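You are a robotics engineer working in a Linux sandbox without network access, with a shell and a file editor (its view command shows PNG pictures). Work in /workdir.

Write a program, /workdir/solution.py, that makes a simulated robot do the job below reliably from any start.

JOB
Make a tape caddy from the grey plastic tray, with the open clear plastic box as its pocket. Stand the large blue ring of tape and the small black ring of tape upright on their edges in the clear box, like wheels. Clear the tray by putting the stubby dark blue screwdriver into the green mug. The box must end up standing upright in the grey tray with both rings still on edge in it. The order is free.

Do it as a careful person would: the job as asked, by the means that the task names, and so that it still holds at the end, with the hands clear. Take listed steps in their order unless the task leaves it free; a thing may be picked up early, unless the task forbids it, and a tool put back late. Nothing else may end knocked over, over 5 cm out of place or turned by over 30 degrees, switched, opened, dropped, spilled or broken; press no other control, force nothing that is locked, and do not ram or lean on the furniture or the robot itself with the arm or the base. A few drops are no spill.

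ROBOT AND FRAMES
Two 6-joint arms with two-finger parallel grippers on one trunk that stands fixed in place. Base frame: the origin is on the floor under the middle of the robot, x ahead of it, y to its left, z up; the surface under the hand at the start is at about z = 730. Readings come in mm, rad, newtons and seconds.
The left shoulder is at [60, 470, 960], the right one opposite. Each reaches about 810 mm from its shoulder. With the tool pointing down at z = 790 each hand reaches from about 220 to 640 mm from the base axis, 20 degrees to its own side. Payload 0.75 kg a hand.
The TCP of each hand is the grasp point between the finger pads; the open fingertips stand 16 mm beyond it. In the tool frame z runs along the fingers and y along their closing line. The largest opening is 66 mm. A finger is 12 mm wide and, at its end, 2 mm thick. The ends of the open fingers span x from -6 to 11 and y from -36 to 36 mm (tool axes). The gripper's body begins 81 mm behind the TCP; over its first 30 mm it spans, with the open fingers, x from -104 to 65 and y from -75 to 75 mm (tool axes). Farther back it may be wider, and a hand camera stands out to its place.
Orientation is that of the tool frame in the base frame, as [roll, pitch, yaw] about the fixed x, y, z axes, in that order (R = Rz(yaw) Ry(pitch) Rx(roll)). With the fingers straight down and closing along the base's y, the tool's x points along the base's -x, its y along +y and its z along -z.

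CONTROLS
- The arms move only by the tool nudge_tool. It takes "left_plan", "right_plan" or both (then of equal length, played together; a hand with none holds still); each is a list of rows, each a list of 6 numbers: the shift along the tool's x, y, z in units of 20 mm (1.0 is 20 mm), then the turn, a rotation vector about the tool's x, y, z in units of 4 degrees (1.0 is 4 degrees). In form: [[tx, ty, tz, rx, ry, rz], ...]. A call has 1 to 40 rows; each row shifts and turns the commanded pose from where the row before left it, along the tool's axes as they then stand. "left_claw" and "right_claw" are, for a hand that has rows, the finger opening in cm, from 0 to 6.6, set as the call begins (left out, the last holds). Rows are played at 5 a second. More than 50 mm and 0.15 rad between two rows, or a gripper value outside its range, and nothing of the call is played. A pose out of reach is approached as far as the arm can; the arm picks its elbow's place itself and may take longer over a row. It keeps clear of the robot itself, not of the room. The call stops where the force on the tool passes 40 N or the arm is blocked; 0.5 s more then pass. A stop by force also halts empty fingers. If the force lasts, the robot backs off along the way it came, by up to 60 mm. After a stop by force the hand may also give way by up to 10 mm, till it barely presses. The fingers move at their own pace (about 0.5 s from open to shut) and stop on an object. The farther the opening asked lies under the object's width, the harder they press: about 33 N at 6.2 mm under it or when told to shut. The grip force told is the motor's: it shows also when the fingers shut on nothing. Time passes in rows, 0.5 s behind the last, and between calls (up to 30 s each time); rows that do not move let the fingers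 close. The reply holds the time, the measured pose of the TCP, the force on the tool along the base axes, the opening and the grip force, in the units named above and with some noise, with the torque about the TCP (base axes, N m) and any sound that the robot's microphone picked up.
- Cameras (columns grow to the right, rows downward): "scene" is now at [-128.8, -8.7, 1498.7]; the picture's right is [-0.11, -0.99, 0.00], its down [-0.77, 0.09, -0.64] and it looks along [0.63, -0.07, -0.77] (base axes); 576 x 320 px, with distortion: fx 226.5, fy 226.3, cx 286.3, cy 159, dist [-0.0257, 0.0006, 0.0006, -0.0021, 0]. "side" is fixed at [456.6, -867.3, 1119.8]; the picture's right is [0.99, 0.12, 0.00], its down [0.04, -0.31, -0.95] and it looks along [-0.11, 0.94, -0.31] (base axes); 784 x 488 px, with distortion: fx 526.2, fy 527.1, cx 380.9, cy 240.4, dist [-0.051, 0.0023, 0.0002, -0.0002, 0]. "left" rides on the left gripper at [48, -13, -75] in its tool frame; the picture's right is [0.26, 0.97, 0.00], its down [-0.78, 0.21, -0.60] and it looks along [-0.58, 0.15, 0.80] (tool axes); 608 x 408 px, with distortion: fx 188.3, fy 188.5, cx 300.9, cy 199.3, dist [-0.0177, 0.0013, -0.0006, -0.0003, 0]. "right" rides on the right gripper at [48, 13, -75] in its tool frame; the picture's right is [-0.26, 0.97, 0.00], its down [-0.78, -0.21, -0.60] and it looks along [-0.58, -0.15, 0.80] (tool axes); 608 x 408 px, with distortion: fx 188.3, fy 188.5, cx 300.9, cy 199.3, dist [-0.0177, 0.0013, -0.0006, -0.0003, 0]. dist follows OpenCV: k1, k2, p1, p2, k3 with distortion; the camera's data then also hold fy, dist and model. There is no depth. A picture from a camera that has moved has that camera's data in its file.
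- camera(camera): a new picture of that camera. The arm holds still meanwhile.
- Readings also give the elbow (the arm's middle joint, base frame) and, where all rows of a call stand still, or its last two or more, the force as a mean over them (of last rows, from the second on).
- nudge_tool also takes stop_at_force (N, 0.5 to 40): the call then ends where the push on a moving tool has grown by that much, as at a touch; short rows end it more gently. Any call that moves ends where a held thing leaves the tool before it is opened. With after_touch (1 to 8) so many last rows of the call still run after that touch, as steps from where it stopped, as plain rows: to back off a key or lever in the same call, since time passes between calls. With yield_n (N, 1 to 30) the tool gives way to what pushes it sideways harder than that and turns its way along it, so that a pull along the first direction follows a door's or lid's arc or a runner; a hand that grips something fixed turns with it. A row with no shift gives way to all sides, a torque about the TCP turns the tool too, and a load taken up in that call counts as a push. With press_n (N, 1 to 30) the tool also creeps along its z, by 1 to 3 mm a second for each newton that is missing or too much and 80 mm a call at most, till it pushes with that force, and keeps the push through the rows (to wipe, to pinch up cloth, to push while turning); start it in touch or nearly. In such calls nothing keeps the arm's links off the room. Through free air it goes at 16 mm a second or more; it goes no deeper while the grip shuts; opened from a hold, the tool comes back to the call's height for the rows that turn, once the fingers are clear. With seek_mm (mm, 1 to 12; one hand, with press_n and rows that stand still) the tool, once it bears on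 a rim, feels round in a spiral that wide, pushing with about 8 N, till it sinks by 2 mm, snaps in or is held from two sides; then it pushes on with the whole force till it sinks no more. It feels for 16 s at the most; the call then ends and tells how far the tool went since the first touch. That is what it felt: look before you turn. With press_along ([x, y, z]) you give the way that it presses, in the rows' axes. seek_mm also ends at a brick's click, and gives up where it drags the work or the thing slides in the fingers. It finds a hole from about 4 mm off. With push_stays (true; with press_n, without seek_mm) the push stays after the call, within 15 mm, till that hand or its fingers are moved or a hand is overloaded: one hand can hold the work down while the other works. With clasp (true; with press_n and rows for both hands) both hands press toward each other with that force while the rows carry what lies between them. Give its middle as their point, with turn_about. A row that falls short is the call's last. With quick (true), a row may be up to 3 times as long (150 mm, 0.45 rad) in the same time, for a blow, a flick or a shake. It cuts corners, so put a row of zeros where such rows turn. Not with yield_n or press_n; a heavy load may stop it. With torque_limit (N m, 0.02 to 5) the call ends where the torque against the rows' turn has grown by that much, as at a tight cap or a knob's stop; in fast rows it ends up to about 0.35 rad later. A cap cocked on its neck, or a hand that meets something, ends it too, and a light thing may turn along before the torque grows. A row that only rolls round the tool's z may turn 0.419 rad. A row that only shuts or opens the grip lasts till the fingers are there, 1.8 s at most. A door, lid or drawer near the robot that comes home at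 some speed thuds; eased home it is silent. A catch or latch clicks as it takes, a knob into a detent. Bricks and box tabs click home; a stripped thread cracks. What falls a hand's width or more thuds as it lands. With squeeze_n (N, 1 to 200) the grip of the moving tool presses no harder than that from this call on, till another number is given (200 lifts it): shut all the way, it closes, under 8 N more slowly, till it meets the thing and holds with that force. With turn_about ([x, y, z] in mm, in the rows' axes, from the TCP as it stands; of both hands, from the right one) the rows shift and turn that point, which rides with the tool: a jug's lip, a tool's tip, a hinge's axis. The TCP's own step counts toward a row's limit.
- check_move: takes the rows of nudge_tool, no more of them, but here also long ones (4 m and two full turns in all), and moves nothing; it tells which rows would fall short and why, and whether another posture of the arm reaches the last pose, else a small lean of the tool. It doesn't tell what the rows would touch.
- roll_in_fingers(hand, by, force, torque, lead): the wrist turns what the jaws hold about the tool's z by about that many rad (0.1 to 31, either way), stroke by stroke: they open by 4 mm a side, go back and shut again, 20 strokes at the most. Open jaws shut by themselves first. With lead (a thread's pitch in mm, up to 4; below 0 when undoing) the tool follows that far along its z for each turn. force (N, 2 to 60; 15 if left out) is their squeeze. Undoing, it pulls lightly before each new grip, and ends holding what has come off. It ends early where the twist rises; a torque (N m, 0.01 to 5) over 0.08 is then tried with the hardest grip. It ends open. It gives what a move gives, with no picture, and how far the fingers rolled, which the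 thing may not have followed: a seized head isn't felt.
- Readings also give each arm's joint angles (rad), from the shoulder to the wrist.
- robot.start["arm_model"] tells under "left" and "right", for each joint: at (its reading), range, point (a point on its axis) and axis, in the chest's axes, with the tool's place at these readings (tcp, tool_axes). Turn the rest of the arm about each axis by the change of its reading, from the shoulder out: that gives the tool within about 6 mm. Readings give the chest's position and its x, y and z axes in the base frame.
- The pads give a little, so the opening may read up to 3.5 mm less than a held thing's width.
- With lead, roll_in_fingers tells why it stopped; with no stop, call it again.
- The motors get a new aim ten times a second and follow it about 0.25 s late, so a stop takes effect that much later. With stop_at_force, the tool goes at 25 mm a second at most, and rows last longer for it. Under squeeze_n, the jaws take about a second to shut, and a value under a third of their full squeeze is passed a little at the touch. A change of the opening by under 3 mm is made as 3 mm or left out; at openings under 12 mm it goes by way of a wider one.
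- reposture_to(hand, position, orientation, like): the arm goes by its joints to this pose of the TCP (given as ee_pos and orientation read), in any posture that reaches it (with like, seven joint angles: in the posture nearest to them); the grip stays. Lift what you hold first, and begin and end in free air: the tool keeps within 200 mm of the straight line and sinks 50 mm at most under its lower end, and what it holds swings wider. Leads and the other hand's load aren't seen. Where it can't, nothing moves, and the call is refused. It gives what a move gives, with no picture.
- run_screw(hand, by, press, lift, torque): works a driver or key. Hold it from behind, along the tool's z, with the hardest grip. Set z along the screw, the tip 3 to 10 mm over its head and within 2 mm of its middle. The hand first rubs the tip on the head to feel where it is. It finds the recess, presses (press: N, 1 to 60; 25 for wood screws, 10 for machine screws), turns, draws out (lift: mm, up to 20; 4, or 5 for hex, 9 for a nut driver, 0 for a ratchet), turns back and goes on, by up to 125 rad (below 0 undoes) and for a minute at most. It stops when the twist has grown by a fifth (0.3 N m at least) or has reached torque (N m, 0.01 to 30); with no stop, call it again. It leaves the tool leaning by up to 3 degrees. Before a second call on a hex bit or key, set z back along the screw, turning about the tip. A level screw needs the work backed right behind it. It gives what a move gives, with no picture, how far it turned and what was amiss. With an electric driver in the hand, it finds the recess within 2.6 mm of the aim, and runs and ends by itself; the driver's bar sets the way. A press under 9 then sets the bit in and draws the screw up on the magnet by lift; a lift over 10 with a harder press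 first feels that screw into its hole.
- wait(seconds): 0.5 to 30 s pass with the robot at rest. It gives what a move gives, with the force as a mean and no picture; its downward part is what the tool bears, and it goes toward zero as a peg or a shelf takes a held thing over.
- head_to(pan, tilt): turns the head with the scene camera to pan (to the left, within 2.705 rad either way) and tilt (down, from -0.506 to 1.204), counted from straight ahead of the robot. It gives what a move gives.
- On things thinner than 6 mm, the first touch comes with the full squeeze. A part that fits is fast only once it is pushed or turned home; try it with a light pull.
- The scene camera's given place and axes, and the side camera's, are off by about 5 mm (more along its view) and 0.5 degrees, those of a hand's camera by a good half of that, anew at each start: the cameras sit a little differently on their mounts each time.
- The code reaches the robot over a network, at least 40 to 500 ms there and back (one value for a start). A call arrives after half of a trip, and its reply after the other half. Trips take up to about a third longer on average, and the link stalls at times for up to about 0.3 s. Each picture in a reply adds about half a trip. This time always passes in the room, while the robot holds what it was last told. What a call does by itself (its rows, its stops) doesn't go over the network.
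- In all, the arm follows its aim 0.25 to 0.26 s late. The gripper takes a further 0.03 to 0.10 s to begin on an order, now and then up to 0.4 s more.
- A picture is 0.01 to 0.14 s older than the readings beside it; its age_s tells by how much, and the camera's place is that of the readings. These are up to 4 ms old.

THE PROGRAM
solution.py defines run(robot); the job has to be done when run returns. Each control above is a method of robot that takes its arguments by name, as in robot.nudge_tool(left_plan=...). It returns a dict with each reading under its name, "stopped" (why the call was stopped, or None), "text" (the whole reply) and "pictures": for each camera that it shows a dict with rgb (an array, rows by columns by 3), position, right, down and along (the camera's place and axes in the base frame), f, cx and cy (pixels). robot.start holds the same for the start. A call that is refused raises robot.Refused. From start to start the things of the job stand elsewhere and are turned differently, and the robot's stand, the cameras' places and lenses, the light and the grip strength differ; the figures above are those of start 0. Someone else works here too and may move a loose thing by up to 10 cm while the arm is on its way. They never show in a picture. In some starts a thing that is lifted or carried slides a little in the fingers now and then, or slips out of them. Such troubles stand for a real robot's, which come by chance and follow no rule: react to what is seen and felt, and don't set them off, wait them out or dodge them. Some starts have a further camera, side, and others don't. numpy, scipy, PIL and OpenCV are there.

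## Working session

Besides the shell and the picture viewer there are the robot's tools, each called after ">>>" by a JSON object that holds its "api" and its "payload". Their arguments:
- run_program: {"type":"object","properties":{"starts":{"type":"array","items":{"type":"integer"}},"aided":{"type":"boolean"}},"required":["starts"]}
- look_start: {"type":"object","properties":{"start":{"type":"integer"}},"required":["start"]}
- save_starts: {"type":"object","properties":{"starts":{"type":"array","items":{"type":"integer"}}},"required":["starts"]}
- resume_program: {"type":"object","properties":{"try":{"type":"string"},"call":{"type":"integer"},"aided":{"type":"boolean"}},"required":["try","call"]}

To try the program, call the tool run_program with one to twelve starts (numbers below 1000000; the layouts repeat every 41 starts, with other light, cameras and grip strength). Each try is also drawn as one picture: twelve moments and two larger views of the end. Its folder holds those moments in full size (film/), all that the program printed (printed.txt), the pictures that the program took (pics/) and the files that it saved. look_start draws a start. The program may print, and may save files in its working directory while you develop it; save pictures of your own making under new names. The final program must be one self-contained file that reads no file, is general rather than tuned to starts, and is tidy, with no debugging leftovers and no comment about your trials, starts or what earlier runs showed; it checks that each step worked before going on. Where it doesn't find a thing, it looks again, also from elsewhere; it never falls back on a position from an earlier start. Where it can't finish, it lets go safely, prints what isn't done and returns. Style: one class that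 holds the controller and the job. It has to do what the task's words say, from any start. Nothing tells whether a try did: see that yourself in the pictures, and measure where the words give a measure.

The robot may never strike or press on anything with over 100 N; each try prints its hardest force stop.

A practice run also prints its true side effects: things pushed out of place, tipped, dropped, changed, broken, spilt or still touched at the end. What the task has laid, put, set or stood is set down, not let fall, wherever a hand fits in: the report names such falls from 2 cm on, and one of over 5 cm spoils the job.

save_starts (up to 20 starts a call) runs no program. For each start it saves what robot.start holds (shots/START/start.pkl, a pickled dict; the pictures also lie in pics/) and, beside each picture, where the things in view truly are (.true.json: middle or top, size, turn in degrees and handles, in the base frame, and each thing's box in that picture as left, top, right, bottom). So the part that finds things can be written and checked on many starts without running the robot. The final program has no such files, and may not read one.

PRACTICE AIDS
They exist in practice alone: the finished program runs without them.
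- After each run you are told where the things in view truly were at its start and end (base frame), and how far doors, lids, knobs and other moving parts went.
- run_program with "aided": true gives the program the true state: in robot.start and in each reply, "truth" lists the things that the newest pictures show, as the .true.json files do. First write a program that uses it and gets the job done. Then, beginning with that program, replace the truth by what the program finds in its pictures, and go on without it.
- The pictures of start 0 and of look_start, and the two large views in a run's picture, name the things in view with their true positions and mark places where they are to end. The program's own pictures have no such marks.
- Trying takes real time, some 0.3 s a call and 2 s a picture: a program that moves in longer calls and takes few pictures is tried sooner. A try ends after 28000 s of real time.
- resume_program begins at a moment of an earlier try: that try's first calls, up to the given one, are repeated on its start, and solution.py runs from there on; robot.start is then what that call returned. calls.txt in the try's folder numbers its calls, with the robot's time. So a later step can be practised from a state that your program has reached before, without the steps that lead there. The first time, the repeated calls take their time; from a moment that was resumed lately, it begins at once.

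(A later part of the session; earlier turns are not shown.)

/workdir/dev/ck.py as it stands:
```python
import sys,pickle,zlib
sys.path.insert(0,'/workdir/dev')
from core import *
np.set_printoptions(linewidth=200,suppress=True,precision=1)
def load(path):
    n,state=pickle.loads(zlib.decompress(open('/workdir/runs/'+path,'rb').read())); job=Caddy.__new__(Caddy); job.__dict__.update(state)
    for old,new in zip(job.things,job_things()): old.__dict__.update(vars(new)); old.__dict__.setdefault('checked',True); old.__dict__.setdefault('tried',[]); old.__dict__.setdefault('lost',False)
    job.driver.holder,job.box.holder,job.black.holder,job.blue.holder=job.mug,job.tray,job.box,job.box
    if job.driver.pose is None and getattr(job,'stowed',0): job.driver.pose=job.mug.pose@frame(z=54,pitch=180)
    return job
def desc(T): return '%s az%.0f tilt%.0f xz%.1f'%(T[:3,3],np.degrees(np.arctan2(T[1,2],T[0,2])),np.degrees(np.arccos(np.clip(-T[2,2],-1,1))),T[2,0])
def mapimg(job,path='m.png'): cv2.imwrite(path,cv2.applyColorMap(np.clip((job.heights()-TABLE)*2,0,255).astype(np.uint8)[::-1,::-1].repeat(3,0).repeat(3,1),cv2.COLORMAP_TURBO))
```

>>> {"api": "run_program", "payload": {"starts": [106,107,108,109,110,111,123,124,125,126,127,128], "aided": true}}

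```text
start 106: the program ran to its end; ended at 458 s after 188 calls; force stops 0; side effects: none; picture: runs/034_start106/film.png
truly, at the start (base frame, mm): masking tape middle [275.0, 37.0, 742.0], turned -4.0 degrees; spares box top [317.0, -192.0, 734.0], turned 137.0 degrees; insulating tape middle [461.0, -285.0, 739.0], turned -64.0 degrees; stubby screwdriver middle [610.0, -150.0, 750.0], turned 180.0 degrees; mug middle [595.0, 277.0, 777.0], turned -26.0 degrees; spares box middle [317.0, -192.0, 760.0], turned 137.0 degrees; ball tray top [610.0, -150.0, 734.0], turned -90.0 degrees; lid middle [350.0, -450.0, 748.0], turned 180.0 degrees; sponge middle [545.0, 130.0, 746.0]; ball tube cap middle [660.0, 70.0, 868.0], turned 180.0 degrees; usb stick middle [586.0, -325.0, 734.0], turned -110.0 degrees; ball tray middle [610.0, -150.0, 746.0], turned -90.0 degrees
truly, at the end (base frame, mm): masking tape middle [595.0, -158.0, 792.0], turned 171.0 degrees; spares box top [608.0, -147.0, 738.0], turned -8.0 degrees; insulating tape middle [607.0, -131.0, 769.0], turned -5.0 degrees; stubby screwdriver middle [583.0, 290.0, 783.0], turned 52.0 degrees; mug middle [595.0, 277.0, 777.0], turned -26.0 degrees; spares box middle [608.0, -147.0, 764.0], turned -8.0 degrees; ball tray top [612.0, -150.0, 734.0], turned -90.0 degrees; lid middle [350.0, -450.0, 748.0], turned 180.0 degrees

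start 107: the program ran to its end; ended at 430 s after 176 calls; force stops 0; side effects: none; picture: runs/034_start107/film.png
truly, at the start (base frame, mm): masking tape middle [312.0, -24.0, 742.0], turned 71.0 degrees; spares box top [358.0, -214.0, 734.0], turned -132.0 degrees; insulating tape middle [582.0, -412.0, 739.0], turned 95.0 degrees; stubby screwdriver middle [610.0, -150.0, 750.0], turned -180.0 degrees; mug middle [447.0, 326.0, 777.0], turned -75.0 degrees; spares box middle [358.0, -214.0, 760.0], turned -132.0 degrees; ball tray top [610.0, -150.0, 734.0], turned -90.0 degrees; sponge middle [545.0, 130.0, 746.0]; ball tube cap middle [660.0, 70.0, 868.0], turned -180.0 degrees
truly, at the end (base frame, mm): masking tape middle [607.0, -160.0, 794.0], turned -180.0 degrees; spares box top [606.0, -148.0, 738.0], turned -1.0 degrees; insulating tape middle [601.0, -134.0, 769.0], turned 180.0 degrees; stubby screwdriver middle [438.0, 354.0, 784.0], turned 110.0 degrees; mug middle [447.0, 326.0, 777.0], turned -75.0 degrees; spares box middle [606.0, -148.0, 764.0], turned -1.0 degrees; ball tray top [609.0, -151.0, 734.0], turned -90.0 degrees; lid middle [350.0, -450.0, 748.0], turned -180.0 degrees
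truly, parts that move: space bar slides from 0 (shut) to 1 (open) mm: -0 at the start, -0 to -0 on the way, -0 at the end

start 108: the program ran to its end; ended at 478 s after 182 calls; force stops 0; side effects: none; picture: runs/034_start108/film.png
truly, at the start (base frame, mm): masking tape middle [365.0, 49.0, 742.0], turned 19.0 degrees; spares box top [353.0, -333.0, 734.0], turned 179.0 degrees; insulating tape middle [495.0, -355.0, 739.0], turned 17.0 degrees; stubby screwdriver middle [610.0, -200.0, 750.0], turned 180.0 degrees; mug middle [553.0, 276.0, 777.0], turned 97.0 degrees; spares box middle [353.0, -333.0, 760.0], turned 179.0 degrees; ball tray top [610.0, -200.0, 734.0], turned -90.0 degrees; lid middle [350.0, -500.0, 748.0], turned 180.0 degrees; sponge middle [545.0, 80.0, 746.0]; ball tube cap middle [660.0, 20.0, 868.0], turned 180.0 degrees; usb stick middle [586.0, -375.0, 734.0], turned -110.0 degrees; ball tube middle [660.0, 20.0, 797.0], turned 180.0 degrees; ball tray middle [610.0, -200.0, 746.0], turned -90.0 degrees; gamepad plug middle [673.0, -611.0, 742.0], turned 13.0 degrees
truly, at the end (base frame, mm): masking tape middle [597.0, -216.0, 792.0], turned 164.0 degrees; spares box top [604.0, -201.0, 738.0], turned -6.0 degrees; insulating tape middle [607.0, -188.0, 769.0], turned -4.0 degrees; stubby screwdriver middle [561.0, 264.0, 784.0], turned 52.0 degrees; mug middle [553.0, 276.0, 777.0], turned 97.0 degrees; spares box middle [604.0, -201.0, 764.0], turned -6.0 degrees; ball tray top [609.0, -200.0, 734.0], turned -90.0 degrees; lid middle [350.0, -500.0, 748.0], turned 180.0 degrees

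start 109: the program ran to its end; ended at 471 s after 196 calls; force stops 0; side effects: none; picture: runs/034_start109/film.png
truly, at the start (base frame, mm): masking tape middle [468.0, 37.0, 742.0], turned 169.0 degrees; spares box top [459.0, -180.0, 734.0], turned -75.0 degrees; insulating tape middle [454.0, -420.0, 739.0], turned -110.0 degrees; stubby screwdriver middle [660.0, -250.0, 750.0], turned 180.0 degrees; mug middle [533.0, 232.0, 777.0], turned -63.0 degrees; spares box middle [459.0, -180.0, 760.0], turned -75.0 degrees; ball tray top [660.0, -250.0, 734.0], turned -90.0 degrees; lid middle [400.0, -550.0, 748.0], turned 180.0 degrees; ball tray middle [660.0, -250.0, 746.0], turned -90.0 degrees; sponge middle [595.0, 30.0, 746.0]
truly, at the end (base frame, mm): masking tape middle [663.0, -257.0, 792.0], turned -11.0 degrees; spares box top [661.0, -246.0, 738.0], turned -11.0 degrees; insulating tape middle [669.0, -232.0, 769.0], turned -7.0 degrees; stubby screwdriver middle [527.0, 254.0, 783.0], turned 77.0 degrees; mug middle [533.0, 232.0, 777.0], turned -63.0 degrees; spares box middle [661.0, -246.0, 764.0], turned -11.0 degrees; ball tray top [662.0, -251.0, 734.0], turned -90.0 degrees; lid middle [400.0, -550.0, 748.0], turned 180.0 degrees
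truly, parts that move: top pedestal drawer slides from 0 (shut) to 455 (open) mm: 0 at the start, 0 to 0 on the way, 0 at the end
the black ring has moved
the black ring slipped out of the fingers

start 110: the program ran to its end; ended at 436 s after 181 calls; force stops 0; side effects: none; picture: runs/034_start110/film.png
truly, at the start (base frame, mm): masking tape middle [357.0, 26.0, 742.0], turned 180.0 degrees; spares box top [404.0, -279.0, 734.0], turned -84.0 degrees; insulating tape middle [541.0, -412.0, 739.0], turned -116.0 degrees; stubby screwdriver middle [660.0, -200.0, 750.0], turned -180.0 degrees; mug middle [537.0, 272.0, 777.0], turned 127.0 degrees; spares box middle [404.0, -279.0, 760.0], turned -84.0 degrees; ball tray top [660.0, -200.0, 734.0], turned -90.0 degrees; lid middle [400.0, -500.0, 748.0], turned -180.0 degrees
truly, at the end (base frame, mm): masking tape middle [656.0, -211.0, 792.0], turned 1.0 degrees; spares box top [658.0, -197.0, 738.0], turned -178.0 degrees; insulating tape middle [624.0, -183.0, 769.0], turned 3.0 degrees; stubby screwdriver middle [550.0, 265.0, 784.0], turned 60.0 degrees; mug middle [537.0, 272.0, 777.0], turned 127.0 degrees; spares box middle [658.0, -197.0, 764.0], turned -178.0 degrees; ball tray top [660.0, -200.0, 734.0], turned -90.0 degrees; lid middle [400.0, -500.0, 748.0], turned -180.0 degrees
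truly, parts that move: top pedestal drawer slides from 0 (shut) to 455 (open) mm: 0 at the start, 0 to 0 on the way, 0 at the end
the blue ring is not where it was

start 111: the program ran to its end; ended at 560 s after 225 calls; force stops 0; side effects: none; picture: runs/034_start111/film.png
truly, at the start (base frame, mm): masking tape middle [349.0, -76.0, 742.0], turned 6.0 degrees; spares box top [357.0, -299.0, 734.0], turned 140.0 degrees; insulating tape middle [525.0, -497.0, 739.0], turned -117.0 degrees; stubby screwdriver middle [610.0, -250.0, 750.0], turned 180.0 degrees; mug middle [504.0, 195.0, 777.0], turned -171.0 degrees; spares box middle [357.0, -299.0, 760.0], turned 140.0 degrees; ball tray top [610.0, -250.0, 734.0], turned -90.0 degrees; sponge middle [545.0, 30.0, 746.0]; lid middle [350.0, -550.0, 748.0], turned 180.0 degrees; ball tube cap middle [660.0, -30.0, 868.0], turned 180.0 degrees; ball tube middle [660.0, -30.0, 797.0], turned 180.0 degrees; usb stick middle [586.0, -425.0, 734.0], turned -110.0 degrees
truly, at the end (base frame, mm): masking tape middle [609.0, -262.0, 792.0], turned -179.0 degrees; spares box top [606.0, -249.0, 738.0], turned 0.0 degrees; insulating tape middle [619.0, -236.0, 769.0], turned 180.0 degrees; stubby screwdriver middle [527.0, 202.0, 783.0], turned 14.0 degrees; mug middle [504.0, 195.0, 777.0], turned -171.0 degrees; spares box middle [606.0, -249.0, 764.0], turned 0.0 degrees; ball tray top [610.0, -252.0, 734.0], turned -90.0 degrees; lid middle [350.0, -550.0, 748.0], turned 180.0 degrees
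truly, parts that move: space bar slides from 0 (shut) to 1 (open) mm: -0 at the start, -0 to -0 on the way, -0 at the end
the screwdriver slipped out of the fingers
there is no way to set the blue ring down
there is no way to set the blue ring down
there is no way to set the blue ring down

start 123: the program ran to its end; ended at 409 s after 178 calls; force stops 0; side effects: none; picture: runs/034_start123/film.png
truly, at the start (base frame, mm): masking tape middle [373.0, -71.0, 742.0], turned -7.0 degrees; spares box top [298.0, -250.0, 734.0], turned 57.0 degrees; insulating tape middle [502.0, -343.0, 739.0], turned -41.0 degrees; stubby screwdriver middle [610.0, -200.0, 750.0], turned 180.0 degrees; mug middle [494.0, 270.0, 777.0], turned -113.0 degrees; spares box middle [298.0, -250.0, 760.0], turned 57.0 degrees; ball tray top [610.0, -200.0, 734.0], turned -90.0 degrees; sponge middle [545.0, 80.0, 746.0]; ball tube cap middle [660.0, 20.0, 868.0], turned 180.0 degrees; ball tube middle [660.0, 20.0, 797.0], turned 180.0 degrees; lid middle [350.0, -500.0, 748.0], turned 180.0 degrees; ball tray middle [610.0, -200.0, 746.0], turned -90.0 degrees
truly, at the end (base frame, mm): masking tape middle [600.0, -214.0, 794.0], turned 179.0 degrees; spares box top [604.0, -201.0, 738.0], turned -180.0 degrees; insulating tape middle [636.0, -186.0, 769.0], turned -179.0 degrees; stubby screwdriver middle [501.0, 297.0, 784.0], turned 94.0 degrees; mug middle [494.0, 270.0, 777.0], turned -113.0 degrees; spares box middle [604.0, -201.0, 764.0], turned -180.0 degrees; ball tray top [610.0, -201.0, 734.0], turned -90.0 degrees; lid middle [350.0, -500.0, 748.0], turned 180.0 degrees

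start 124: the program ran to its end; ended at 435 s after 168 calls; force stops 0; side effects: none; picture: runs/034_start124/film.png
truly, at the start (base frame, mm): masking tape middle [466.0, -44.0, 742.0], turned -12.0 degrees; spares box top [472.0, -245.0, 734.0], turned 89.0 degrees; insulating tape middle [545.0, -378.0, 739.0], turned 6.0 degrees; stubby screwdriver middle [660.0, -200.0, 750.0], turned 180.0 degrees; mug middle [493.0, 242.0, 777.0], turned -153.0 degrees; spares box middle [472.0, -245.0, 760.0], turned 89.0 degrees; ball tray top [660.0, -200.0, 734.0], turned -90.0 degrees; lid middle [400.0, -500.0, 748.0], turned 180.0 degrees; sponge middle [595.0, 80.0, 746.0]
truly, at the end (base frame, mm): masking tape middle [660.0, -210.0, 792.0], turned 171.0 degrees; spares box top [655.0, -197.0, 738.0], turned 169.0 degrees; insulating tape middle [621.0, -178.0, 769.0], turned -7.0 degrees; stubby screwdriver middle [609.0, 222.0, 784.0], turned 38.0 degrees; mug middle [584.0, 208.0, 777.0], turned -145.0 degrees; spares box middle [655.0, -197.0, 764.0], turned 169.0 degrees; ball tray top [665.0, -200.0, 734.0], turned -90.0 degrees; lid middle [400.0, -500.0, 748.0], turned 180.0 degrees
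truly, parts that move: top pedestal drawer slides from 0 (shut) to 455 (open) mm: 0 at the start, 0 to 0 on the way, 0 at the end

start 125: the program ran to its end; ended at 461 s after 183 calls; force stops 0; side effects: none; picture: runs/034_start125/film.png
truly, at the start (base frame, mm): masking tape middle [356.0, -128.0, 742.0], turned 95.0 degrees; spares box top [320.0, -395.0, 734.0], turned 18.0 degrees; insulating tape middle [496.0, -394.0, 739.0], turned 116.0 degrees; stubby screwdriver middle [610.0, -250.0, 750.0], turned -180.0 degrees; mug middle [548.0, 201.0, 777.0], turned 80.0 degrees; spares box middle [320.0, -395.0, 760.0], turned 18.0 degrees; ball tray top [610.0, -250.0, 734.0], turned -90.0 degrees; sponge middle [545.0, 30.0, 746.0]; ball tube cap middle [660.0, -30.0, 868.0], turned -180.0 degrees; lid middle [350.0, -550.0, 748.0], turned -180.0 degrees; ball tube middle [660.0, -30.0, 797.0], turned -180.0 degrees; usb stick middle [586.0, -425.0, 734.0], turned -110.0 degrees
truly, at the end (base frame, mm): masking tape middle [615.0, -260.0, 792.0], turned 180.0 degrees; spares box top [613.0, -249.0, 738.0], turned -178.0 degrees; insulating tape middle [645.0, -232.0, 768.0], turned 2.0 degrees; stubby screwdriver middle [553.0, 186.0, 784.0], turned 14.0 degrees; mug middle [547.0, 200.0, 777.0], turned 81.0 degrees; spares box middle [613.0, -249.0, 764.0], turned -178.0 degrees; ball tray top [614.0, -251.0, 734.0], turned -89.0 degrees; lid middle [350.0, -550.0, 748.0], turned -180.0 degrees
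the box is not where it was

start 126: the program ran to its end; ended at 484 s after 182 calls; force stops 0; side effects: none; picture: runs/034_start126/film.png
truly, at the start (base frame, mm): masking tape middle [367.0, -42.0, 742.0], turned -169.0 degrees; spares box top [385.0, -282.0, 734.0], turned -178.0 degrees; insulating tape middle [503.0, -388.0, 739.0], turned -114.0 degrees; stubby screwdriver middle [610.0, -150.0, 750.0], turned -180.0 degrees; mug middle [468.0, 299.0, 777.0], turned -22.0 degrees; spares box middle [385.0, -282.0, 760.0], turned -178.0 degrees; ball tray top [610.0, -150.0, 734.0], turned -90.0 degrees; ball tube cap middle [660.0, 70.0, 868.0], turned -180.0 degrees; sponge middle [545.0, 130.0, 746.0]; ball tube middle [660.0, 70.0, 797.0], turned -180.0 degrees; lid middle [350.0, -450.0, 748.0], turned -180.0 degrees; usb stick middle [586.0, -325.0, 734.0], turned -110.0 degrees; ball tray middle [610.0, -150.0, 746.0], turned -90.0 degrees
truly, at the end (base frame, mm): masking tape middle [619.0, -160.0, 794.0], turned 0.0 degrees; spares box top [608.0, -149.0, 738.0], turned 0.0 degrees; insulating tape middle [613.0, -135.0, 769.0], turned 179.0 degrees; stubby screwdriver middle [449.0, 313.0, 784.0], turned 110.0 degrees; mug middle [468.0, 299.0, 777.0], turned -22.0 degrees; spares box middle [608.0, -149.0, 764.0], turned 0.0 degrees; ball tray top [610.0, -151.0, 734.0], turned -90.0 degrees; lid middle [350.0, -450.0, 748.0], turned -180.0 degrees
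truly, parts that move: space bar slides from 0 (shut) to 1 (open) mm: -0 at the start, -0 to -0 on the way, -0 at the end

start 127: the program ran to its end; ended at 482 s after 187 calls; force stops 0; side effects: none; picture: runs/034_start127/film.png
truly, at the start (base frame, mm): masking tape middle [363.0, -60.0, 742.0], turned -8.0 degrees; spares box top [418.0, -317.0, 734.0], turned 129.0 degrees; insulating tape middle [554.0, -397.0, 739.0], turned 88.0 degrees; stubby screwdriver middle [660.0, -200.0, 750.0], turned -180.0 degrees; mug middle [570.0, 249.0, 777.0], turned -6.0 degrees; spares box middle [418.0, -317.0, 760.0], turned 129.0 degrees; ball tray top [660.0, -200.0, 734.0], turned -90.0 degrees; sponge middle [595.0, 80.0, 746.0]
truly, at the end (base frame, mm): masking tape middle [651.0, -209.0, 794.0], turned 164.0 degrees; spares box top [657.0, -193.0, 738.0], turned -11.0 degrees; insulating tape middle [657.0, -180.0, 768.0], turned 174.0 degrees; stubby screwdriver middle [558.0, 256.0, 784.0], turned 46.0 degrees; mug middle [570.0, 249.0, 777.0], turned -6.0 degrees; spares box middle [657.0, -193.0, 764.0], turned -11.0 degrees; ball tray top [659.0, -200.0, 734.0], turned -90.0 degrees; lid middle [400.0, -500.0, 748.0], turned -180.0 degrees
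truly, parts that move: top pedestal drawer slides from 0 (shut) to 455 (open) mm: 0 at the start, 0 to 0 on the way, 0 at the end; space bar slides from 0 (shut) to 1 (open) mm: -0 at the start, -0 to -0 on the way, -0 at the end
the screwdriver is not where it was

start 128: the program ran to its end; ended at 2152 s after 737 calls; force stops 0; side effects: ball tray was pushed out of place; picture: runs/034_start128/film.png
truly, at the start (base frame, mm): masking tape middle [364.0, 10.0, 742.0], turned -22.0 degrees; spares box top [411.0, -330.0, 734.0], turned 114.0 degrees; insulating tape middle [586.0, -450.0, 739.0], turned -86.0 degrees; stubby screwdriver middle [660.0, -200.0, 750.0], turned 180.0 degrees; mug middle [574.0, 236.0, 777.0], turned -94.0 degrees; spares box middle [411.0, -330.0, 760.0], turned 114.0 degrees; ball tray top [660.0, -200.0, 734.0], turned -90.0 degrees; lid middle [400.0, -500.0, 748.0], turned 180.0 degrees; sponge middle [595.0, 80.0, 746.0]
truly, at the end (base frame, mm): masking tape middle [702.0, -265.0, 793.0], turned -151.0 degrees; spares box top [706.0, -223.0, 751.0], turned -4.0 degrees; insulating tape middle [586.0, -450.0, 739.0], turned -86.0 degrees; stubby screwdriver middle [764.0, -190.0, 750.0], turned -180.0 degrees; mug middle [574.0, 236.0, 777.0], turned -94.0 degrees; spares box middle [706.0, -232.0, 775.0], turned -4.0 degrees; ball tray top [715.0, -206.0, 734.0], turned -87.0 degrees; lid middle [400.0, -500.0, 748.0], turned 180.0 degrees
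truly, parts that move: top pedestal drawer slides from 0 (shut) to 455 (open) mm: 0 at the start, 0 to 0 on the way, 0 at the end; space bar slides from 0 (shut) to 1 (open) mm: -0 at the start, -0 to -0 on the way, -0 at the end; laptop lid turns from 0 (shut) to 135 (open) degrees: 122.3 at the start, 122.3 to 122.3 on the way, 122.3 at the end
something is in the way of the box
something is in the way of the box
something is in the way of the box
something is in the way of the box
something is in the way of the box
something is in the way of the box
something is in the way of the box
there is no way to set the box down
there is no way to set the box down
something is in the way of the box
there is no way to set the box down
there is no way to set the box down
something is in the way of the box
there is no way to set the box down
there is no way to set the box down
something is in the way of the box
something is in the way of the box
something is in the way of the box
something is in the way of the box
the blue ring has moved
there is no way to set the blue ring down
not done: the box is not seen to stand in the tray
not done: the black ring is not seen to stand in the box
not done: the blue ring is not seen to stand in the box
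```

```bash
cd /workdir/dev; grep -v "glide\|travel\|fingers" ../runs/034_start128/log.txt | cut -c1-220 | head -48
```

```text
  6 look s ['tra', 'blu', 'bla', 'mug', 'scr', 'box']  [tra?310 1.00/1.0] tra* 1.00/1.0 [blu?310 1.00/1.0] blu* 1.00/1.0 [bla?310 1.00/1.0] bla* 1.00/1.0 [mug?310 0.67/1.0] mug* 0.67/1.0 [scr?310 0.76/1.0] scr* 0.76/1.0 
  6      est [ 662.3 -195.9  730. ] z-axis 14.9 0.0 x-yaw 0.0 | true [660.0, -200.0, 734.0] -90.0 None None
  8 look l ['mug']  blu 0.98/0.7 [mug?45 0.72/1.0] mug 0.73/1.0 scr~ 0.72/0.8
  8      est [581.  257.6 730. ] z-axis -149.1 0.0 x-yaw -2.1 | true [574.0, 236.0, 777.0] -94.0 0 [730.0, 825.0]
 10 look l ['blu']  blu 1.00/1.0
 10      est [367.9  11.5 742.5] z-axis 102.5 0.1 x-yaw -2.7 | true [364.0, 10.0, 742.0] -22.0 0 [730.0, 755.0]
 12 look l ['mug']  blu~ 1.00/0.9 mug 0.83/1.0 COLLAR
 12      est [581.  257.1 730. ] z-axis -167.0 0.0 x-yaw -3.4 | true [574.0, 236.0, 777.0] -94.0 0 [730.0, 825.0]
 14 look l ['blu']  blu 1.00/1.0
 14      est [368.1  11.8 742.5] z-axis 115.7 0.1 x-yaw -4.7 | true [364.0, 10.0, 742.0] -22.0 0 [730.0, 755.0]
 17 look r ['box']  (tra 0.47/0.5) (bla 0.51/1.0) [bla?45 1.00/1.0] bla 1.00/1.0 box 0.86/0.9
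 17      est [ 415.8 -328.9  729.9] z-axis 17.1 0.1 x-yaw -66.1 | true [411.0, -330.0, 760.0] 114.0 0 [730.0, 791.0]
 19 look r ['tra']  [tra?45 0.98/0.7] tra 0.98/0.7 blu~ 1.00/0.7 bla 0.99/1.0
 19      est [ 659.8 -192.4  730. ] z-axis 130.6 0.1 x-yaw 0.2 | true [660.0, -200.0, 734.0] -90.0 None None
 21 look r ['bla']  bla 1.00/1.0 box~ 0.76/0.7
 21      est [ 582.7 -446.2  739.4] z-axis -167.7 0.1 x-yaw 0.2 | true [586.0, -450.0, 739.0] -86.0 0 [730.0, 749.0]
 23 look r ['blu']  blu 1.00/1.0 box~ 0.86/0.8
 23      est [362.2  12.8 742.3] z-axis 152.4 0.1 x-yaw -7.3 | true [364.0, 10.0, 742.0] -22.0 0 [730.0, 755.0]
 25 look r ['box']  box 0.90/1.0
 25      est [ 407.4 -330.   730.1] z-axis -18.9 0.1 x-yaw -66.5 | true [411.0, -330.0, 760.0] 114.0 0 [730.0, 791.0]
 25 STEP box
 25 PLAN box right final hold 0 cost 1.19 [ 445.6 -320.1  780.8] az133 tilt28 xz0.4 cpu 14
 27 look r ['box']  bla 0.99/0.5 [box?45 0.74/0.9] box* 0.73/0.9
 27      est [ 404.9 -328.1  730. ] z-axis -125.8 0.0 x-yaw -66.6 | true [411.0, -330.0, 760.0] 114.0 0 [730.0, 791.0]
 29 look r ['box']  bla 0.74/0.6 [box?45 0.46/0.8] box* 0.69/0.8
 29      est [ 405.5 -328.3  730. ] z-axis -151.1 0.0 x-yaw -66.5 | true [411.0, -330.0, 760.0] 114.0 0 [730.0, 791.0]
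 34 look r []  HELD 0.69/0.5 n1 rot[ 2.5 -2.9 -0. ] sh[ 3.2 -1.2 -0.8] w2.5
 34      est [ 404.3 -330.1  768.6] z-axis 78.5 3.0 x-yaw 115.9 | true [409.0, -332.0, 796.0] 114.0 2 [764.0, 828.0]
 37 look r ['tra']  HELD 0.63/0.5 n1 rot[ 1.  -0.3  0.1] sh[ 0.7 -1.4  3.3] w2.5 tra 0.90/0.5 mug~ 1.00/0.5
 37      est [ 660.  -195.9  730. ] z-axis 126.7 0.2 x-yaw -0.2 | true [660.0, -200.0, 734.0] -90.0 None None
 37      est [ 652.7 -195.6  776.1] z-axis -42.0 1.3 x-yaw -0.3 | true [650.0, -197.0, 802.0] -3.0 1 [771.0, 833.0]
 42 PLACE FAILED something is in the way of the box
 44 look r []  HELD 0.66/0.5 n43 rot[-1.8  6.4  2.3] sh[-5.9 -0.1 -4. ] w2.5 tra 0.93/0.6 mug~ 1.00/0.5
 44      est [ 654.8 -194.2  797.9] z-axis 174.5 6.7 x-yaw -3.5 | true [653.0, -196.0, 824.0] -3.0 6 [785.0, 863.0]
 46 look r ['tra']  HELD 0.63/0.5 n1 rot[ 2.  -1.7 -1.2] sh[ 2.6 -0.1  2.9] w2.5 tra 0.83/0.5 mug~ 0.95/0.4
 46      est [ 661.5 -196.2  730. ] z-axis 125.3 0.2 x-yaw -0.2 | true [662.0, -199.0, 734.0] -90.0 None None
 46      est [ 654.3 -197.9  771. ] z-axis -13.4 2.4 x-yaw 1.4 | true [657.0, -200.0, 798.0] 0.0 3 [763.0, 833.0]
 51 PLACE FAILED something is in the way of the box
 53 look r []  HELD 0.62/0.5 n1 rot[ 1.5  4.5 -0.6] sh[-1.3  0.4  0.4] w2.5 tra 0.92/0.6 bla 0.96/0.4 mug~ 1.00/0.5
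 53      est [ 659.2 -195.2  796.7] z-axis -166.9 5.3 x-yaw 0.2 | true [659.0, -198.0, 824.0] -2.0 6 [785.0, 864.0]
 55 look r ['tra']  HELD 0.67/0.5 n1 rot[0.2 0.  0.5] sh[-0.5  0.3  0.2] w2.5 tra 0.86/0.4 mug~ 1.00/0.4
 55      est [ 663.2 -195.   730. ] z-axis 123.5 0.2 x-yaw -0.2 | true [666.0, -198.0, 734.0] -90.0 None None
 55      est [ 645.6 -198.4  770.2] z-axis 15.5 1.2 x-yaw -0.7 | true [649.0, -201.0, 799.0] -2.0 4 [764.0, 833.0]
 61 PLACE FAILED something is in the way of the box
 63 look r []  HELD 0.69/0.4 n43 rot[-2.7  9.8  2.1] sh[-3.3  0.2 -5. ] w2.5 tra* 0.88/0.5 bla 0.98/0.6 mug~ 1.00/0.4
 63      est [ 660.6 -207.3  793.2] z-axis 164.6 10.8 x-yaw -4.8 | true [660.0, -208.0, 820.0] -3.0 9 [776.0, 865.0]
 67 look r []  HELD 0.73/0.4 n1 rot[-0.3 -0.8 -0.7] sh[ 2.6  0.6 -0.5] w2.5
 67      est [ 433.6 -221.9  749.2] z-axis 43.3 2.3 x-yaw 60.7 | true [439.0, -221.0, 779.0] 62.0 3 [743.0, 814.0]
```

```bash
cd /workdir/dev; cat mo.py; python3 mo.py 034_start128 8 12; ls ../runs/034_start128/pics | head -20
```

```text
import sys,glob,cv2,numpy as np
sys.path.insert(0,'/workdir/dev')
from off import mosaic
d=glob.glob('/workdir/runs/'+sys.argv[1]+'*')[0];ims=[]
for a in sys.argv[2:]:
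    if '-' in a:
        lo,hi=map(int,a.split('-'));fs=[f for f in sorted(glob.glob(d+'/o*.jpg')) if lo<=int(f[-7:-4])<=hi]
    else: fs=[d+'/map.png' if a=='map' else d+'/o%03d.jpg'%int(a)]
    for f in fs:
        im=cv2.imread(f)[...,::-1]
        ims.append(cv2.resize(im,(608,338)) if a=='map' else im)
mosaic(ims,3 if len(ims)>4 else 2,'/workdir/dev/m.png')
000_left.json
000_left.png
000_right.json
000_right.png
000_scene.json
000_scene.png
000_side.json
000_side.png
008_scene.json
008_scene.png
011_left.json
011_left.png
013_left.json
013_left.png
016_left.json
016_left.png
019_left.json
019_left.png
023_right.json
023_right.png
```

View /workdir/dev/m.png

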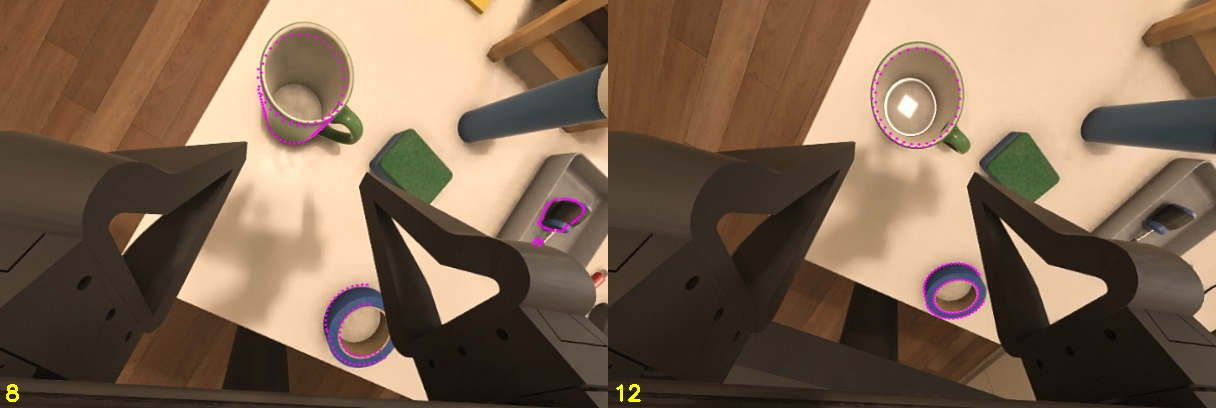

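```bash
cd /workdir/dev; cat off.py; cat fe2.py | head -40; python3 - <<'EOF'
import cv2
a=cv2.imread('../runs/034_start128/o006.jpg'); b=cv2.imread('../runs/034_start128/pics/008_scene.png')
import numpy as np
c=[cv2.resize(x[100:180,140:260],None,fx=5,fy=5,interpolation=cv2.INTER_CUBIC) for x in (a,b)]
d=[cv2.resize(cv2.imread('../runs/034_start128/o%03d.jpg'%n)[0:160,190:430],None,fx=2.5,fy=2.5,interpolation=cv2.INTER_CUBIC) for n in (8,12)]
cv2.imwrite('m.png',np.vstack([np.hstack(c),np.hstack(d)]))
EOF
```

```text
import sys,pickle,time,importlib,numpy as np,cv2,json,glob
np.set_printoptions(linewidth=200,suppress=True,precision=2)
from types import SimpleNamespace as NS
NAMES={'tray':'ball tray','blue ring':'masking tape','black ring':'insulating tape','mug':'mug','screwdriver':'stubby screwdriver','box':'spares box'}
def truthxy(tr):
    out={}
    for t in tr:
        for k,n in NAMES.items():
            if t['name']==n and (('top' in t)==(k=='tray')):
                c=np.array(t.get('centre',t.get('top')),float);y=t.get('yaw',0)
                if k=='mug': c[:2]-=19*np.array([np.cos(np.radians(y)),np.sin(np.radians(y))])
                if k=='tray': y+=90
                out[k]=(c,y,t.get('tilt',0))
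    return out
def err(thing,pose,T):
    if thing.name not in T: return np.full(3,np.nan)
    c,y,_=T[thing.name]
    if thing.name in('tray','box'): a=(np.degrees(np.arctan2(pose[1,0],pose[0,0]))-y+90)%180-90
    elif thing.name=='screwdriver': a=(np.degrees(np.arctan2(pose[1,2],pose[0,2]))-y)%360-180
    else: a=0
    return np.r_[pose[:2,3]-c[:2],a]
def overlay(job,view,picture,items,S=1):
    im=cv2.undistort(picture['rgb'],view.lens,np.array(picture['dist']))
    im[(view.hidden>0)]//=2
    im=cv2.resize(im,None,fx=S,fy=S,interpolation=cv2.INTER_CUBIC)
    for edges,pose,col in items:
        l=job.trace(view,edges,pose[None])
        for u in l.place[l.shown]: cv2.circle(im,tuple(np.round(((u+.5)*S-.5)*16).astype(int)),14,col,-1,cv2.LINE_AA,4)
    return im
def mosaic(ims,nc,path='m.png'):
    ims=list(ims);h=max(i.shape[0] for i in ims);w=max(i.shape[1] for i in ims)
    ims=[np.pad(i,((0,h-i.shape[0]),(0,w-i.shape[1]),(0,0))) for i in ims]
    while len(ims)%nc: ims.append(np.zeros_like(ims[0]))
    cv2.imwrite(path,np.vstack([np.hstack(ims[i:i+nc]) for i in range(0,len(ims),nc)])[...,::-1])
from ck import *
import glob,os
from scipy.optimize import least_squares
np.set_printoptions(precision=3)
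D=[]
for d in sorted(sum([glob.glob('/workdir/runs/'+a+'*') for a in sys.argv[1:]],[])):
  if not os.path.exists(d+'/log.pkl'): continue
  L=pickle.load(open(d+'/log.pkl','rb')); job=load(sorted(glob.glob(d+'/ck*'))[0][14:])
  for h in job.hands:
    h.bias*=0; job.reading=L[0][2]; cmd=job.read_pose(h); q0=job.joints(h); n0=len(D)
    for n,(name,k,r) in enumerate(L):
        if name=='reposture_to' and k['hand']==h.name: cmd=rigid(Rotation.from_euler('xyz',k['orientation']).as_matrix(),np.array(k['position']))
        if h.name+'_plan' in k:
            for row in np.array(k[h.name+'_plan']): cmd=cmd@twist(np.r_[row[3:]*4*DEGREE,row[:3]*20])
            job.reading=r; q=job.joints(h)
            if r['stopped']: cmd=job.read_pose(h); q0=q; continue
            if len(k[h.name+'_plan'])<14: D.append(((job.inverse(h,cmd)-q)/DEGREE,q,np.sign(q-q0),np.abs(q-q0)>.6*DEGREE,np.full(6,n0)))
            q0=q
Y,Q,W,M,I=map(np.array,zip(*D))
p=Q[:,1]+Q[:,2]; wr=np.sin(p)*np.cos(Q[:,4])+np.cos(p)*np.sin(Q[:,4])*np.cos(Q[:,3])
el=3.41*np.sin(p)+.63*wr; sh=el+5.9*np.sin(Q[:,1]); o=np.ones(len(Q))
w3=-np.sin(p)*np.sin(Q[:,4])*np.sin(Q[:,3]); w4=np.cos(p)*np.sin(Q[:,4])+np.sin(p)*np.cos(Q[:,4])*np.cos(Q[:,3])
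for j,X in enumerate([[W[:,0],o],[W[:,1]*abs(sh),sh],[W[:,2]*abs(el),el],[W[:,3],w3],[W[:,4],w4],[W[:,5],o]]):
    X=np.array(X).T[M[:,j]]; y=Y[M[:,j],j]; s=least_squares(lambda x:X@x-y,np.zeros(X.shape[1]),loss='soft_l1',f_scale=.1)
    print(j,len(y),s.x,'med',np.median(abs(s.fun)).round(3),'p90',np.percentile(abs(s.fun),90).round(3))
```

View /workdir/dev/m.png

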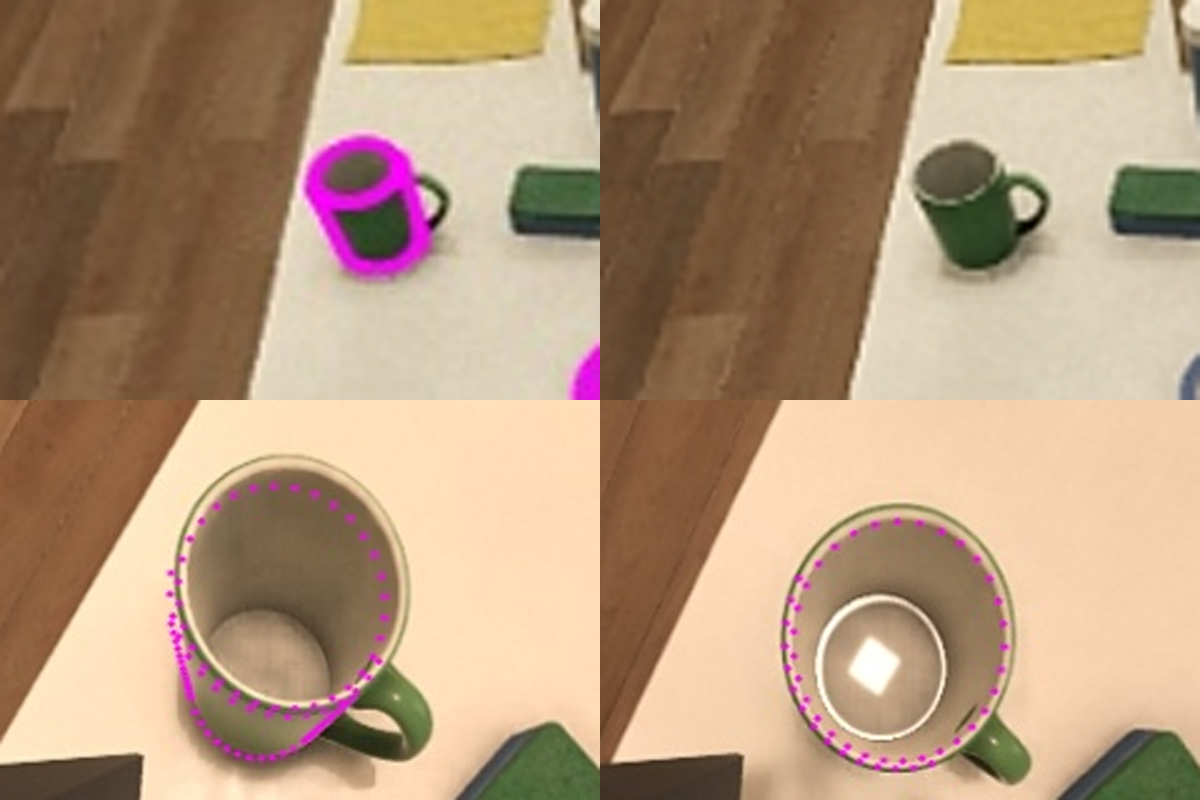

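```bash
cd /workdir/dev; cat ck.py; grep -c "PLACE FAILED" ../runs/0{12,15,16,19,21,28,33,34}_*/log.txt | grep -v ":0"; grep "PLACE FAILED" ../runs/0{12,15,16,19,21,28,33}_*/log.txt | cut -c1-120; grep -n -A22 "PLAN blue ring" ../runs/034_start111/log.txt | grep -v "fingers" | cut -c1-200 | head -42
```

```text
import sys,pickle,zlib
sys.path.insert(0,'/workdir/dev')
from core import *
np.set_printoptions(linewidth=200,suppress=True,precision=1)
def load(path):
    n,state=pickle.loads(zlib.decompress(open('/workdir/runs/'+path,'rb').read())); job=Caddy.__new__(Caddy); job.__dict__.update(state)
    for old,new in zip(job.things,job_things()): old.__dict__.update(vars(new)); old.__dict__.setdefault('checked',True); old.__dict__.setdefault('tried',[]); old.__dict__.setdefault('lost',False)
    job.driver.holder,job.box.holder,job.black.holder,job.blue.holder=job.mug,job.tray,job.box,job.box
    if job.driver.pose is None and getattr(job,'stowed',0): job.driver.pose=job.mug.pose@frame(z=54,pitch=180)
    return job
def desc(T): return '%s az%.0f tilt%.0f xz%.1f'%(T[:3,3],np.degrees(np.arctan2(T[1,2],T[0,2])),np.degrees(np.arccos(np.clip(-T[2,2],-1,1))),T[2,0])
def mapimg(job,path='m.png'): cv2.imwrite(path,cv2.applyColorMap(np.clip((job.heights()-TABLE)*2,0,255).astype(np.uint8)[::-1,::-1].repeat(3,0).repeat(3,1),cv2.COLORMAP_TURBO))
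../runs/012_start2/log.txt:1
../runs/012_start3/log.txt:3
../runs/012_start4/log.txt:1
../runs/012_start5/log.txt:1
../runs/012_start6/log.txt:2
../runs/012_start9/log.txt:3
../runs/015_start14/log.txt:5
../runs/016_start18/log.txt:1
../runs/016_start21/log.txt:1
../runs/016_start25/log.txt:2
../runs/019_start135/log.txt:2
../runs/019_start47/log.txt:3
../runs/021_start124/log.txt:1
../runs/021_start62/log.txt:5
../runs/028_start62/log.txt:1
../runs/028_start96/log.txt:1
../runs/034_start109/log.txt:1
../runs/034_start111/log.txt:4
../runs/034_start128/log.txt:20
../runs/012_start2/log.txt:167 PLACE FAILED something is in the way of the blue ring
../runs/012_start3/log.txt: 35 PLACE FAILED the screwdriver slipped out of the fingers
../runs/012_start3/log.txt: 50 PLACE FAILED the screwdriver slipped out of the fingers
../runs/012_start3/log.txt:163 PLACE FAILED something is in the way of the black ring
../runs/012_start4/log.txt:179 PLACE FAILED something is in the way of the blue ring
../runs/012_start5/log.txt: 61 PLACE FAILED there is no way to set the screwdriver down
../runs/012_start6/log.txt:136 PLACE FAILED something is in the way of the black ring
../runs/012_start6/log.txt:150 PLACE FAILED something is in the way of the black ring
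../runs/012_start9/log.txt: 88 PLACE FAILED there is no way to set the box down
../runs/012_start9/log.txt: 90 PLACE FAILED there is no way to set the box down
../runs/012_start9/log.txt: 92 PLACE FAILED there is no way to set the box down
../runs/015_start14/log.txt: 63 PLACE FAILED the screwdriver slipped out of the fingers
../runs/015_start14/log.txt:129 PLACE FAILED the black ring slipped out of the fingers
../runs/015_start14/log.txt:190 PLACE FAILED there is no way to set the blue ring down
../runs/015_start14/log.txt:192 PLACE FAILED there is no way to set the blue ring down
../runs/015_start14/log.txt:194 PLACE FAILED there is no way to set the blue ring down
../runs/016_start18/log.txt:150 PLACE FAILED something is in the way of the black ring
../runs/016_start21/log.txt:156 PLACE FAILED something is in the way of the black ring
../runs/016_start25/log.txt: 41 PLACE FAILED something is in the way of the screwdriver
../runs/016_start25/log.txt: 67 PLACE FAILED the screwdriver slipped out of the fingers
../runs/019_start135/log.txt: 58 PLACE FAILED the screwdriver slipped out of the fingers
../runs/019_start135/log.txt: 70 PLACE FAILED the screwdriver slipped out of the fingers
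../runs/019_start47/log.txt:157 PLACE FAILED something is in the way of the black ring
../runs/019_start47/log.txt:165 PLACE FAILED something is in the way of the black ring
../runs/019_start47/log.txt:173 PLACE FAILED something is in the way of the black ring
../runs/021_start124/log.txt: 37 PLACE FAILED the screwdriver slipped out of the fingers
../runs/021_start62/log.txt:223 PLACE FAILED something is in the way of the blue ring
../runs/021_start62/log.txt:239 PLACE FAILED there is no way to set the blue ring down
../runs/021_start62/log.txt:241 PLACE FAILED there is no way to set the blue ring down
../runs/021_start62/log.txt:286 PLACE FAILED something is in the way of the blue ring
../runs/021_start62/log.txt:313 PLACE FAILED something is in the way of the blue ring
../runs/028_start62/log.txt:151 PLACE FAILED something is in the way of the black ring
../runs/028_start96/log.txt:145 PLACE FAILED something is in the way of the black ring
202:153 PLAN blue ring right final hold 1 cost 2.13 [ 343.7 -121.3  752.9] az168 tilt32 xz-0.5 cpu 44
203-154   travel r [ 393.  -131.8  833.4] az168 tilt32 xz-0.5 err [2.4 1.8 1.8] q [  34   60   52   27   93 -133] rows 12 w 66.0
204-155 look r ['blu']  blu* 0.99/0.9
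205-155      est [350.9 -74.4 742.5] z-axis -173.7 0.1 x-yaw 6.2 | true [349.0, -76.0, 742.0] 6.0 0 [730.0, 755.0]
206-156   glide r [ 363.4 -125.3  786.8] az168 tilt32 xz-0.5 err [ 0.7 -0.3  1.1] [ 0.3  0.2 -0.3] n1 F [3.  0.8 5.1] w 66.0
207-157 look r ['blu']  blu* 1.00/0.8
208-157      est [351.2 -74.3 742.6] z-axis -168.3 0.1 x-yaw -2.3 | true [349.0, -76.0, 742.0] 6.0 0 [730.0, 755.0]
209-158   glide r [ 356.5 -123.7  774.9] az168 tilt32 xz-0.5 err [ 0.9 -0.2  0.7] [-0.   0.  -0.1] n1 F [2.6 1.3 4.4] w 41.9
210-159   glide r [ 343.1 -120.9  752.9] az168 tilt32 xz-0.5 err [0.7 1.4 0.5] [-0.  -0.  -0.2] n1 F [3.5 1.2 5.1] w 41.9
212-161   glide r [ 343.3 -119.   788.2] az168 tilt32 xz-0.5 err [-0.6 -0.9 -3.2] [-0.2  0.1  0.1] n1 F [ 14.1  11.7 -10. ] w 16.5
213-162 look r []  HELD 1.00/0.6 n1 rot[0.9 0.4 0.9] sh[ 0.9  1.  -2.9] w16.5
214-162      est [353.3 -75.2 776.9] z-axis 158.4 0.2 x-yaw 166.8 | true [351.0, -76.0, 775.0] 2.0 0 [762.0, 787.0]
215-164   travel r [ 649.3 -266.8  900.5] az70 tilt65 xz0.7 err [ 0.6 -1.1 -1.7] q [ 2 59 57 78 61 35] rows 72 w 15.5
216-165 look r ['box']  HELD 0.89/0.6 n1 rot[ -1.7 -13.9  -0.5] sh[ 4.2 -0.7  7.1] w15.5 [box?45 0.00/0.0]
217-165      est [ 611.3 -246.3  734.2] z-axis 69.1 0.0 x-yaw -179.2 | true [606.0, -249.0, 764.0] 0.0 0 [734.0, 795.0]
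218-165      est [ 613.6 -251.1  868.8] z-axis -98.7 79.0 x-yaw -22.3 | true [609.0, -254.0, 867.0] 162.0 78 [788.0, 946.0]
219-166   travel r [ 504.8 -230.8  940.9] az60 tilt15 xz0.3 err [-3.4 -0.5 -5. ] q [ 23  35  71  13  66 145] rows 24 w 15.2
220-167 look r ['box']  HELD 0.98/0.5 n1 rot[ 1.  -6.7 -2.7] sh[-2.  -0.3  4.1] w15.2 tra 0.92/0.6 bla 0.99/1.0 [box?45 0.72/0.8] box 0.72/0.8
221-167      est [ 611.6 -246.7  734.2] z-axis 75.3 0.0 x-yaw -179.2 | true [606.0, -249.0, 764.0] 0.0 0 [734.0, 795.0]
222-167      est [ 463.4 -202.1  917.8] z-axis -117.7 25.9 x-yaw -117.5 | true [461.0, -203.0, 916.0] 76.0 25 [876.0, 956.0]
223-168   travel r [ 635.7 -279.   914.6] az80 tilt84 xz0.5 err [-0.1  0.4  1.6] q [-2 67 51 93 82  7] rows 33 w 15.2
224-169 look r ['box']  HELD 0.94/0.6 n1 rot[-0.7 -3.8  0.1] sh[0.3 0.  1.5] w15.2 mug~ 0.81/0.8 [box?45 0.00/0.0]
--
251:184 PLAN blue ring right final hold 1 cost 2.11 [ 447.5 -250.9  752.9] az-84 tilt32 xz-0.5 cpu 62
252-185   travel r [ 442.2 -200.8  833.4] az-84 tilt32 xz-0.5 err [-1.6  1.5  0.8] q [ 43  57  58 -20  89 138] rows 9 w 66.0
253-186 look r ['blu']  blu* 1.00/0.9 bla 0.82/0.9
254-186      est [ 400.3 -258.7  742.5] z-axis -110.4 0.1 x-yaw -103.4 | true [396.0, -259.0, 742.0] 84.0 0 [730.0, 755.0]
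255-187   glide r [ 444.9 -231.   786.8] az-84 tilt32 xz-0.5 err [-1.1  0.5 -1. ] [ 0.1  0.1 -0.1] n1 F [3.5 3.5 5.7] w 66.0
256-188 look r ['blu']  blu* 0.97/0.8
257-188      est [ 400.7 -257.4  742.6] z-axis -46.1 0.1 x-yaw -101.2 | true [396.0, -259.0, 742.0] 84.0 0 [730.0, 755.0]
258-189   glide r [ 446.  -237.1  774.9] az-84 tilt32 xz-0.5 err [-0.4  0.1  0. ] [0.4 0.1 0.1] n1 F [2.2 1.6 4.8] w 41.9
259-190   glide r [ 447.5 -250.8  752.9] az-84 tilt32 xz-0.5 err [ 0.8 -1.  -0.4] [ 0.1  0.2 -0.3] n1 F [1.2 2.3 4.6] w 41.9
261-192   glide r [ 448.9 -252.3  787.2] az-84 tilt32 xz-0.5 err [-2.2 -0.5 -1.3] [ 0.7 -0.1  0. ] n1 F [13.5 11.6 -9.8] w 16.5
262-193 look r []  HELD 0.97/0.6 n1 rot[0.7 0.8 0.8] sh[ 0.7  0.6 -1.7] w16.5
263-193      est [ 399.9 -255.2  778.1] z-axis -33.9 0.6 x-yaw -85.4 | true [397.0, -256.0, 777.0] 79.0 1 [763.0, 791.0]
264-194   travel r [ 650.3 -267.2  900.2] az70 tilt64 xz0.7 err [-1.  -1.4 -4.7] q [ 2 59 57 77 61 36] rows 40 w 15.2
265-195 look r ['box']  HELD 0.80/0.6 n1 rot[-0.5 -9.8 -1.5] sh[ 0.  -0.7  1.8] w15.2 [box?45 0.00/0.0]
266-195      est [ 611.6 -246.6  734.2] z-axis 69.6 0.0 x-yaw -179.1 | true [606.0, -249.0, 764.0] 0.0 0 [734.0, 795.0]
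267-195      est [ 611.  -260.   866.4] z-axis -94.5 81.0 x-yaw -16.0 | true [608.0, -263.0, 865.0] 154.0 81 [791.0, 940.0]
268-197   travel r [ 509.7 -315.9  888.9] az-20 tilt30 xz0.5 err [-0.9 -2.2 -2.9] q [  26   30   93  -30   43 -106] rows 72 w 15.2
269-198 look r ['box']  HELD 0.91/0.6 n1 rot[-0.1  0.1 -0. ] sh[ 0.2 -0.2 -0.3] w15.2 [box?45 0.00/0.0]
270-198      est [ 611.6 -246.6  734.2] z-axis 69.6 0.0 x-yaw -179.1 | true [606.0, -249.0, 764.0] 0.0 0 [734.0, 795.0]
```

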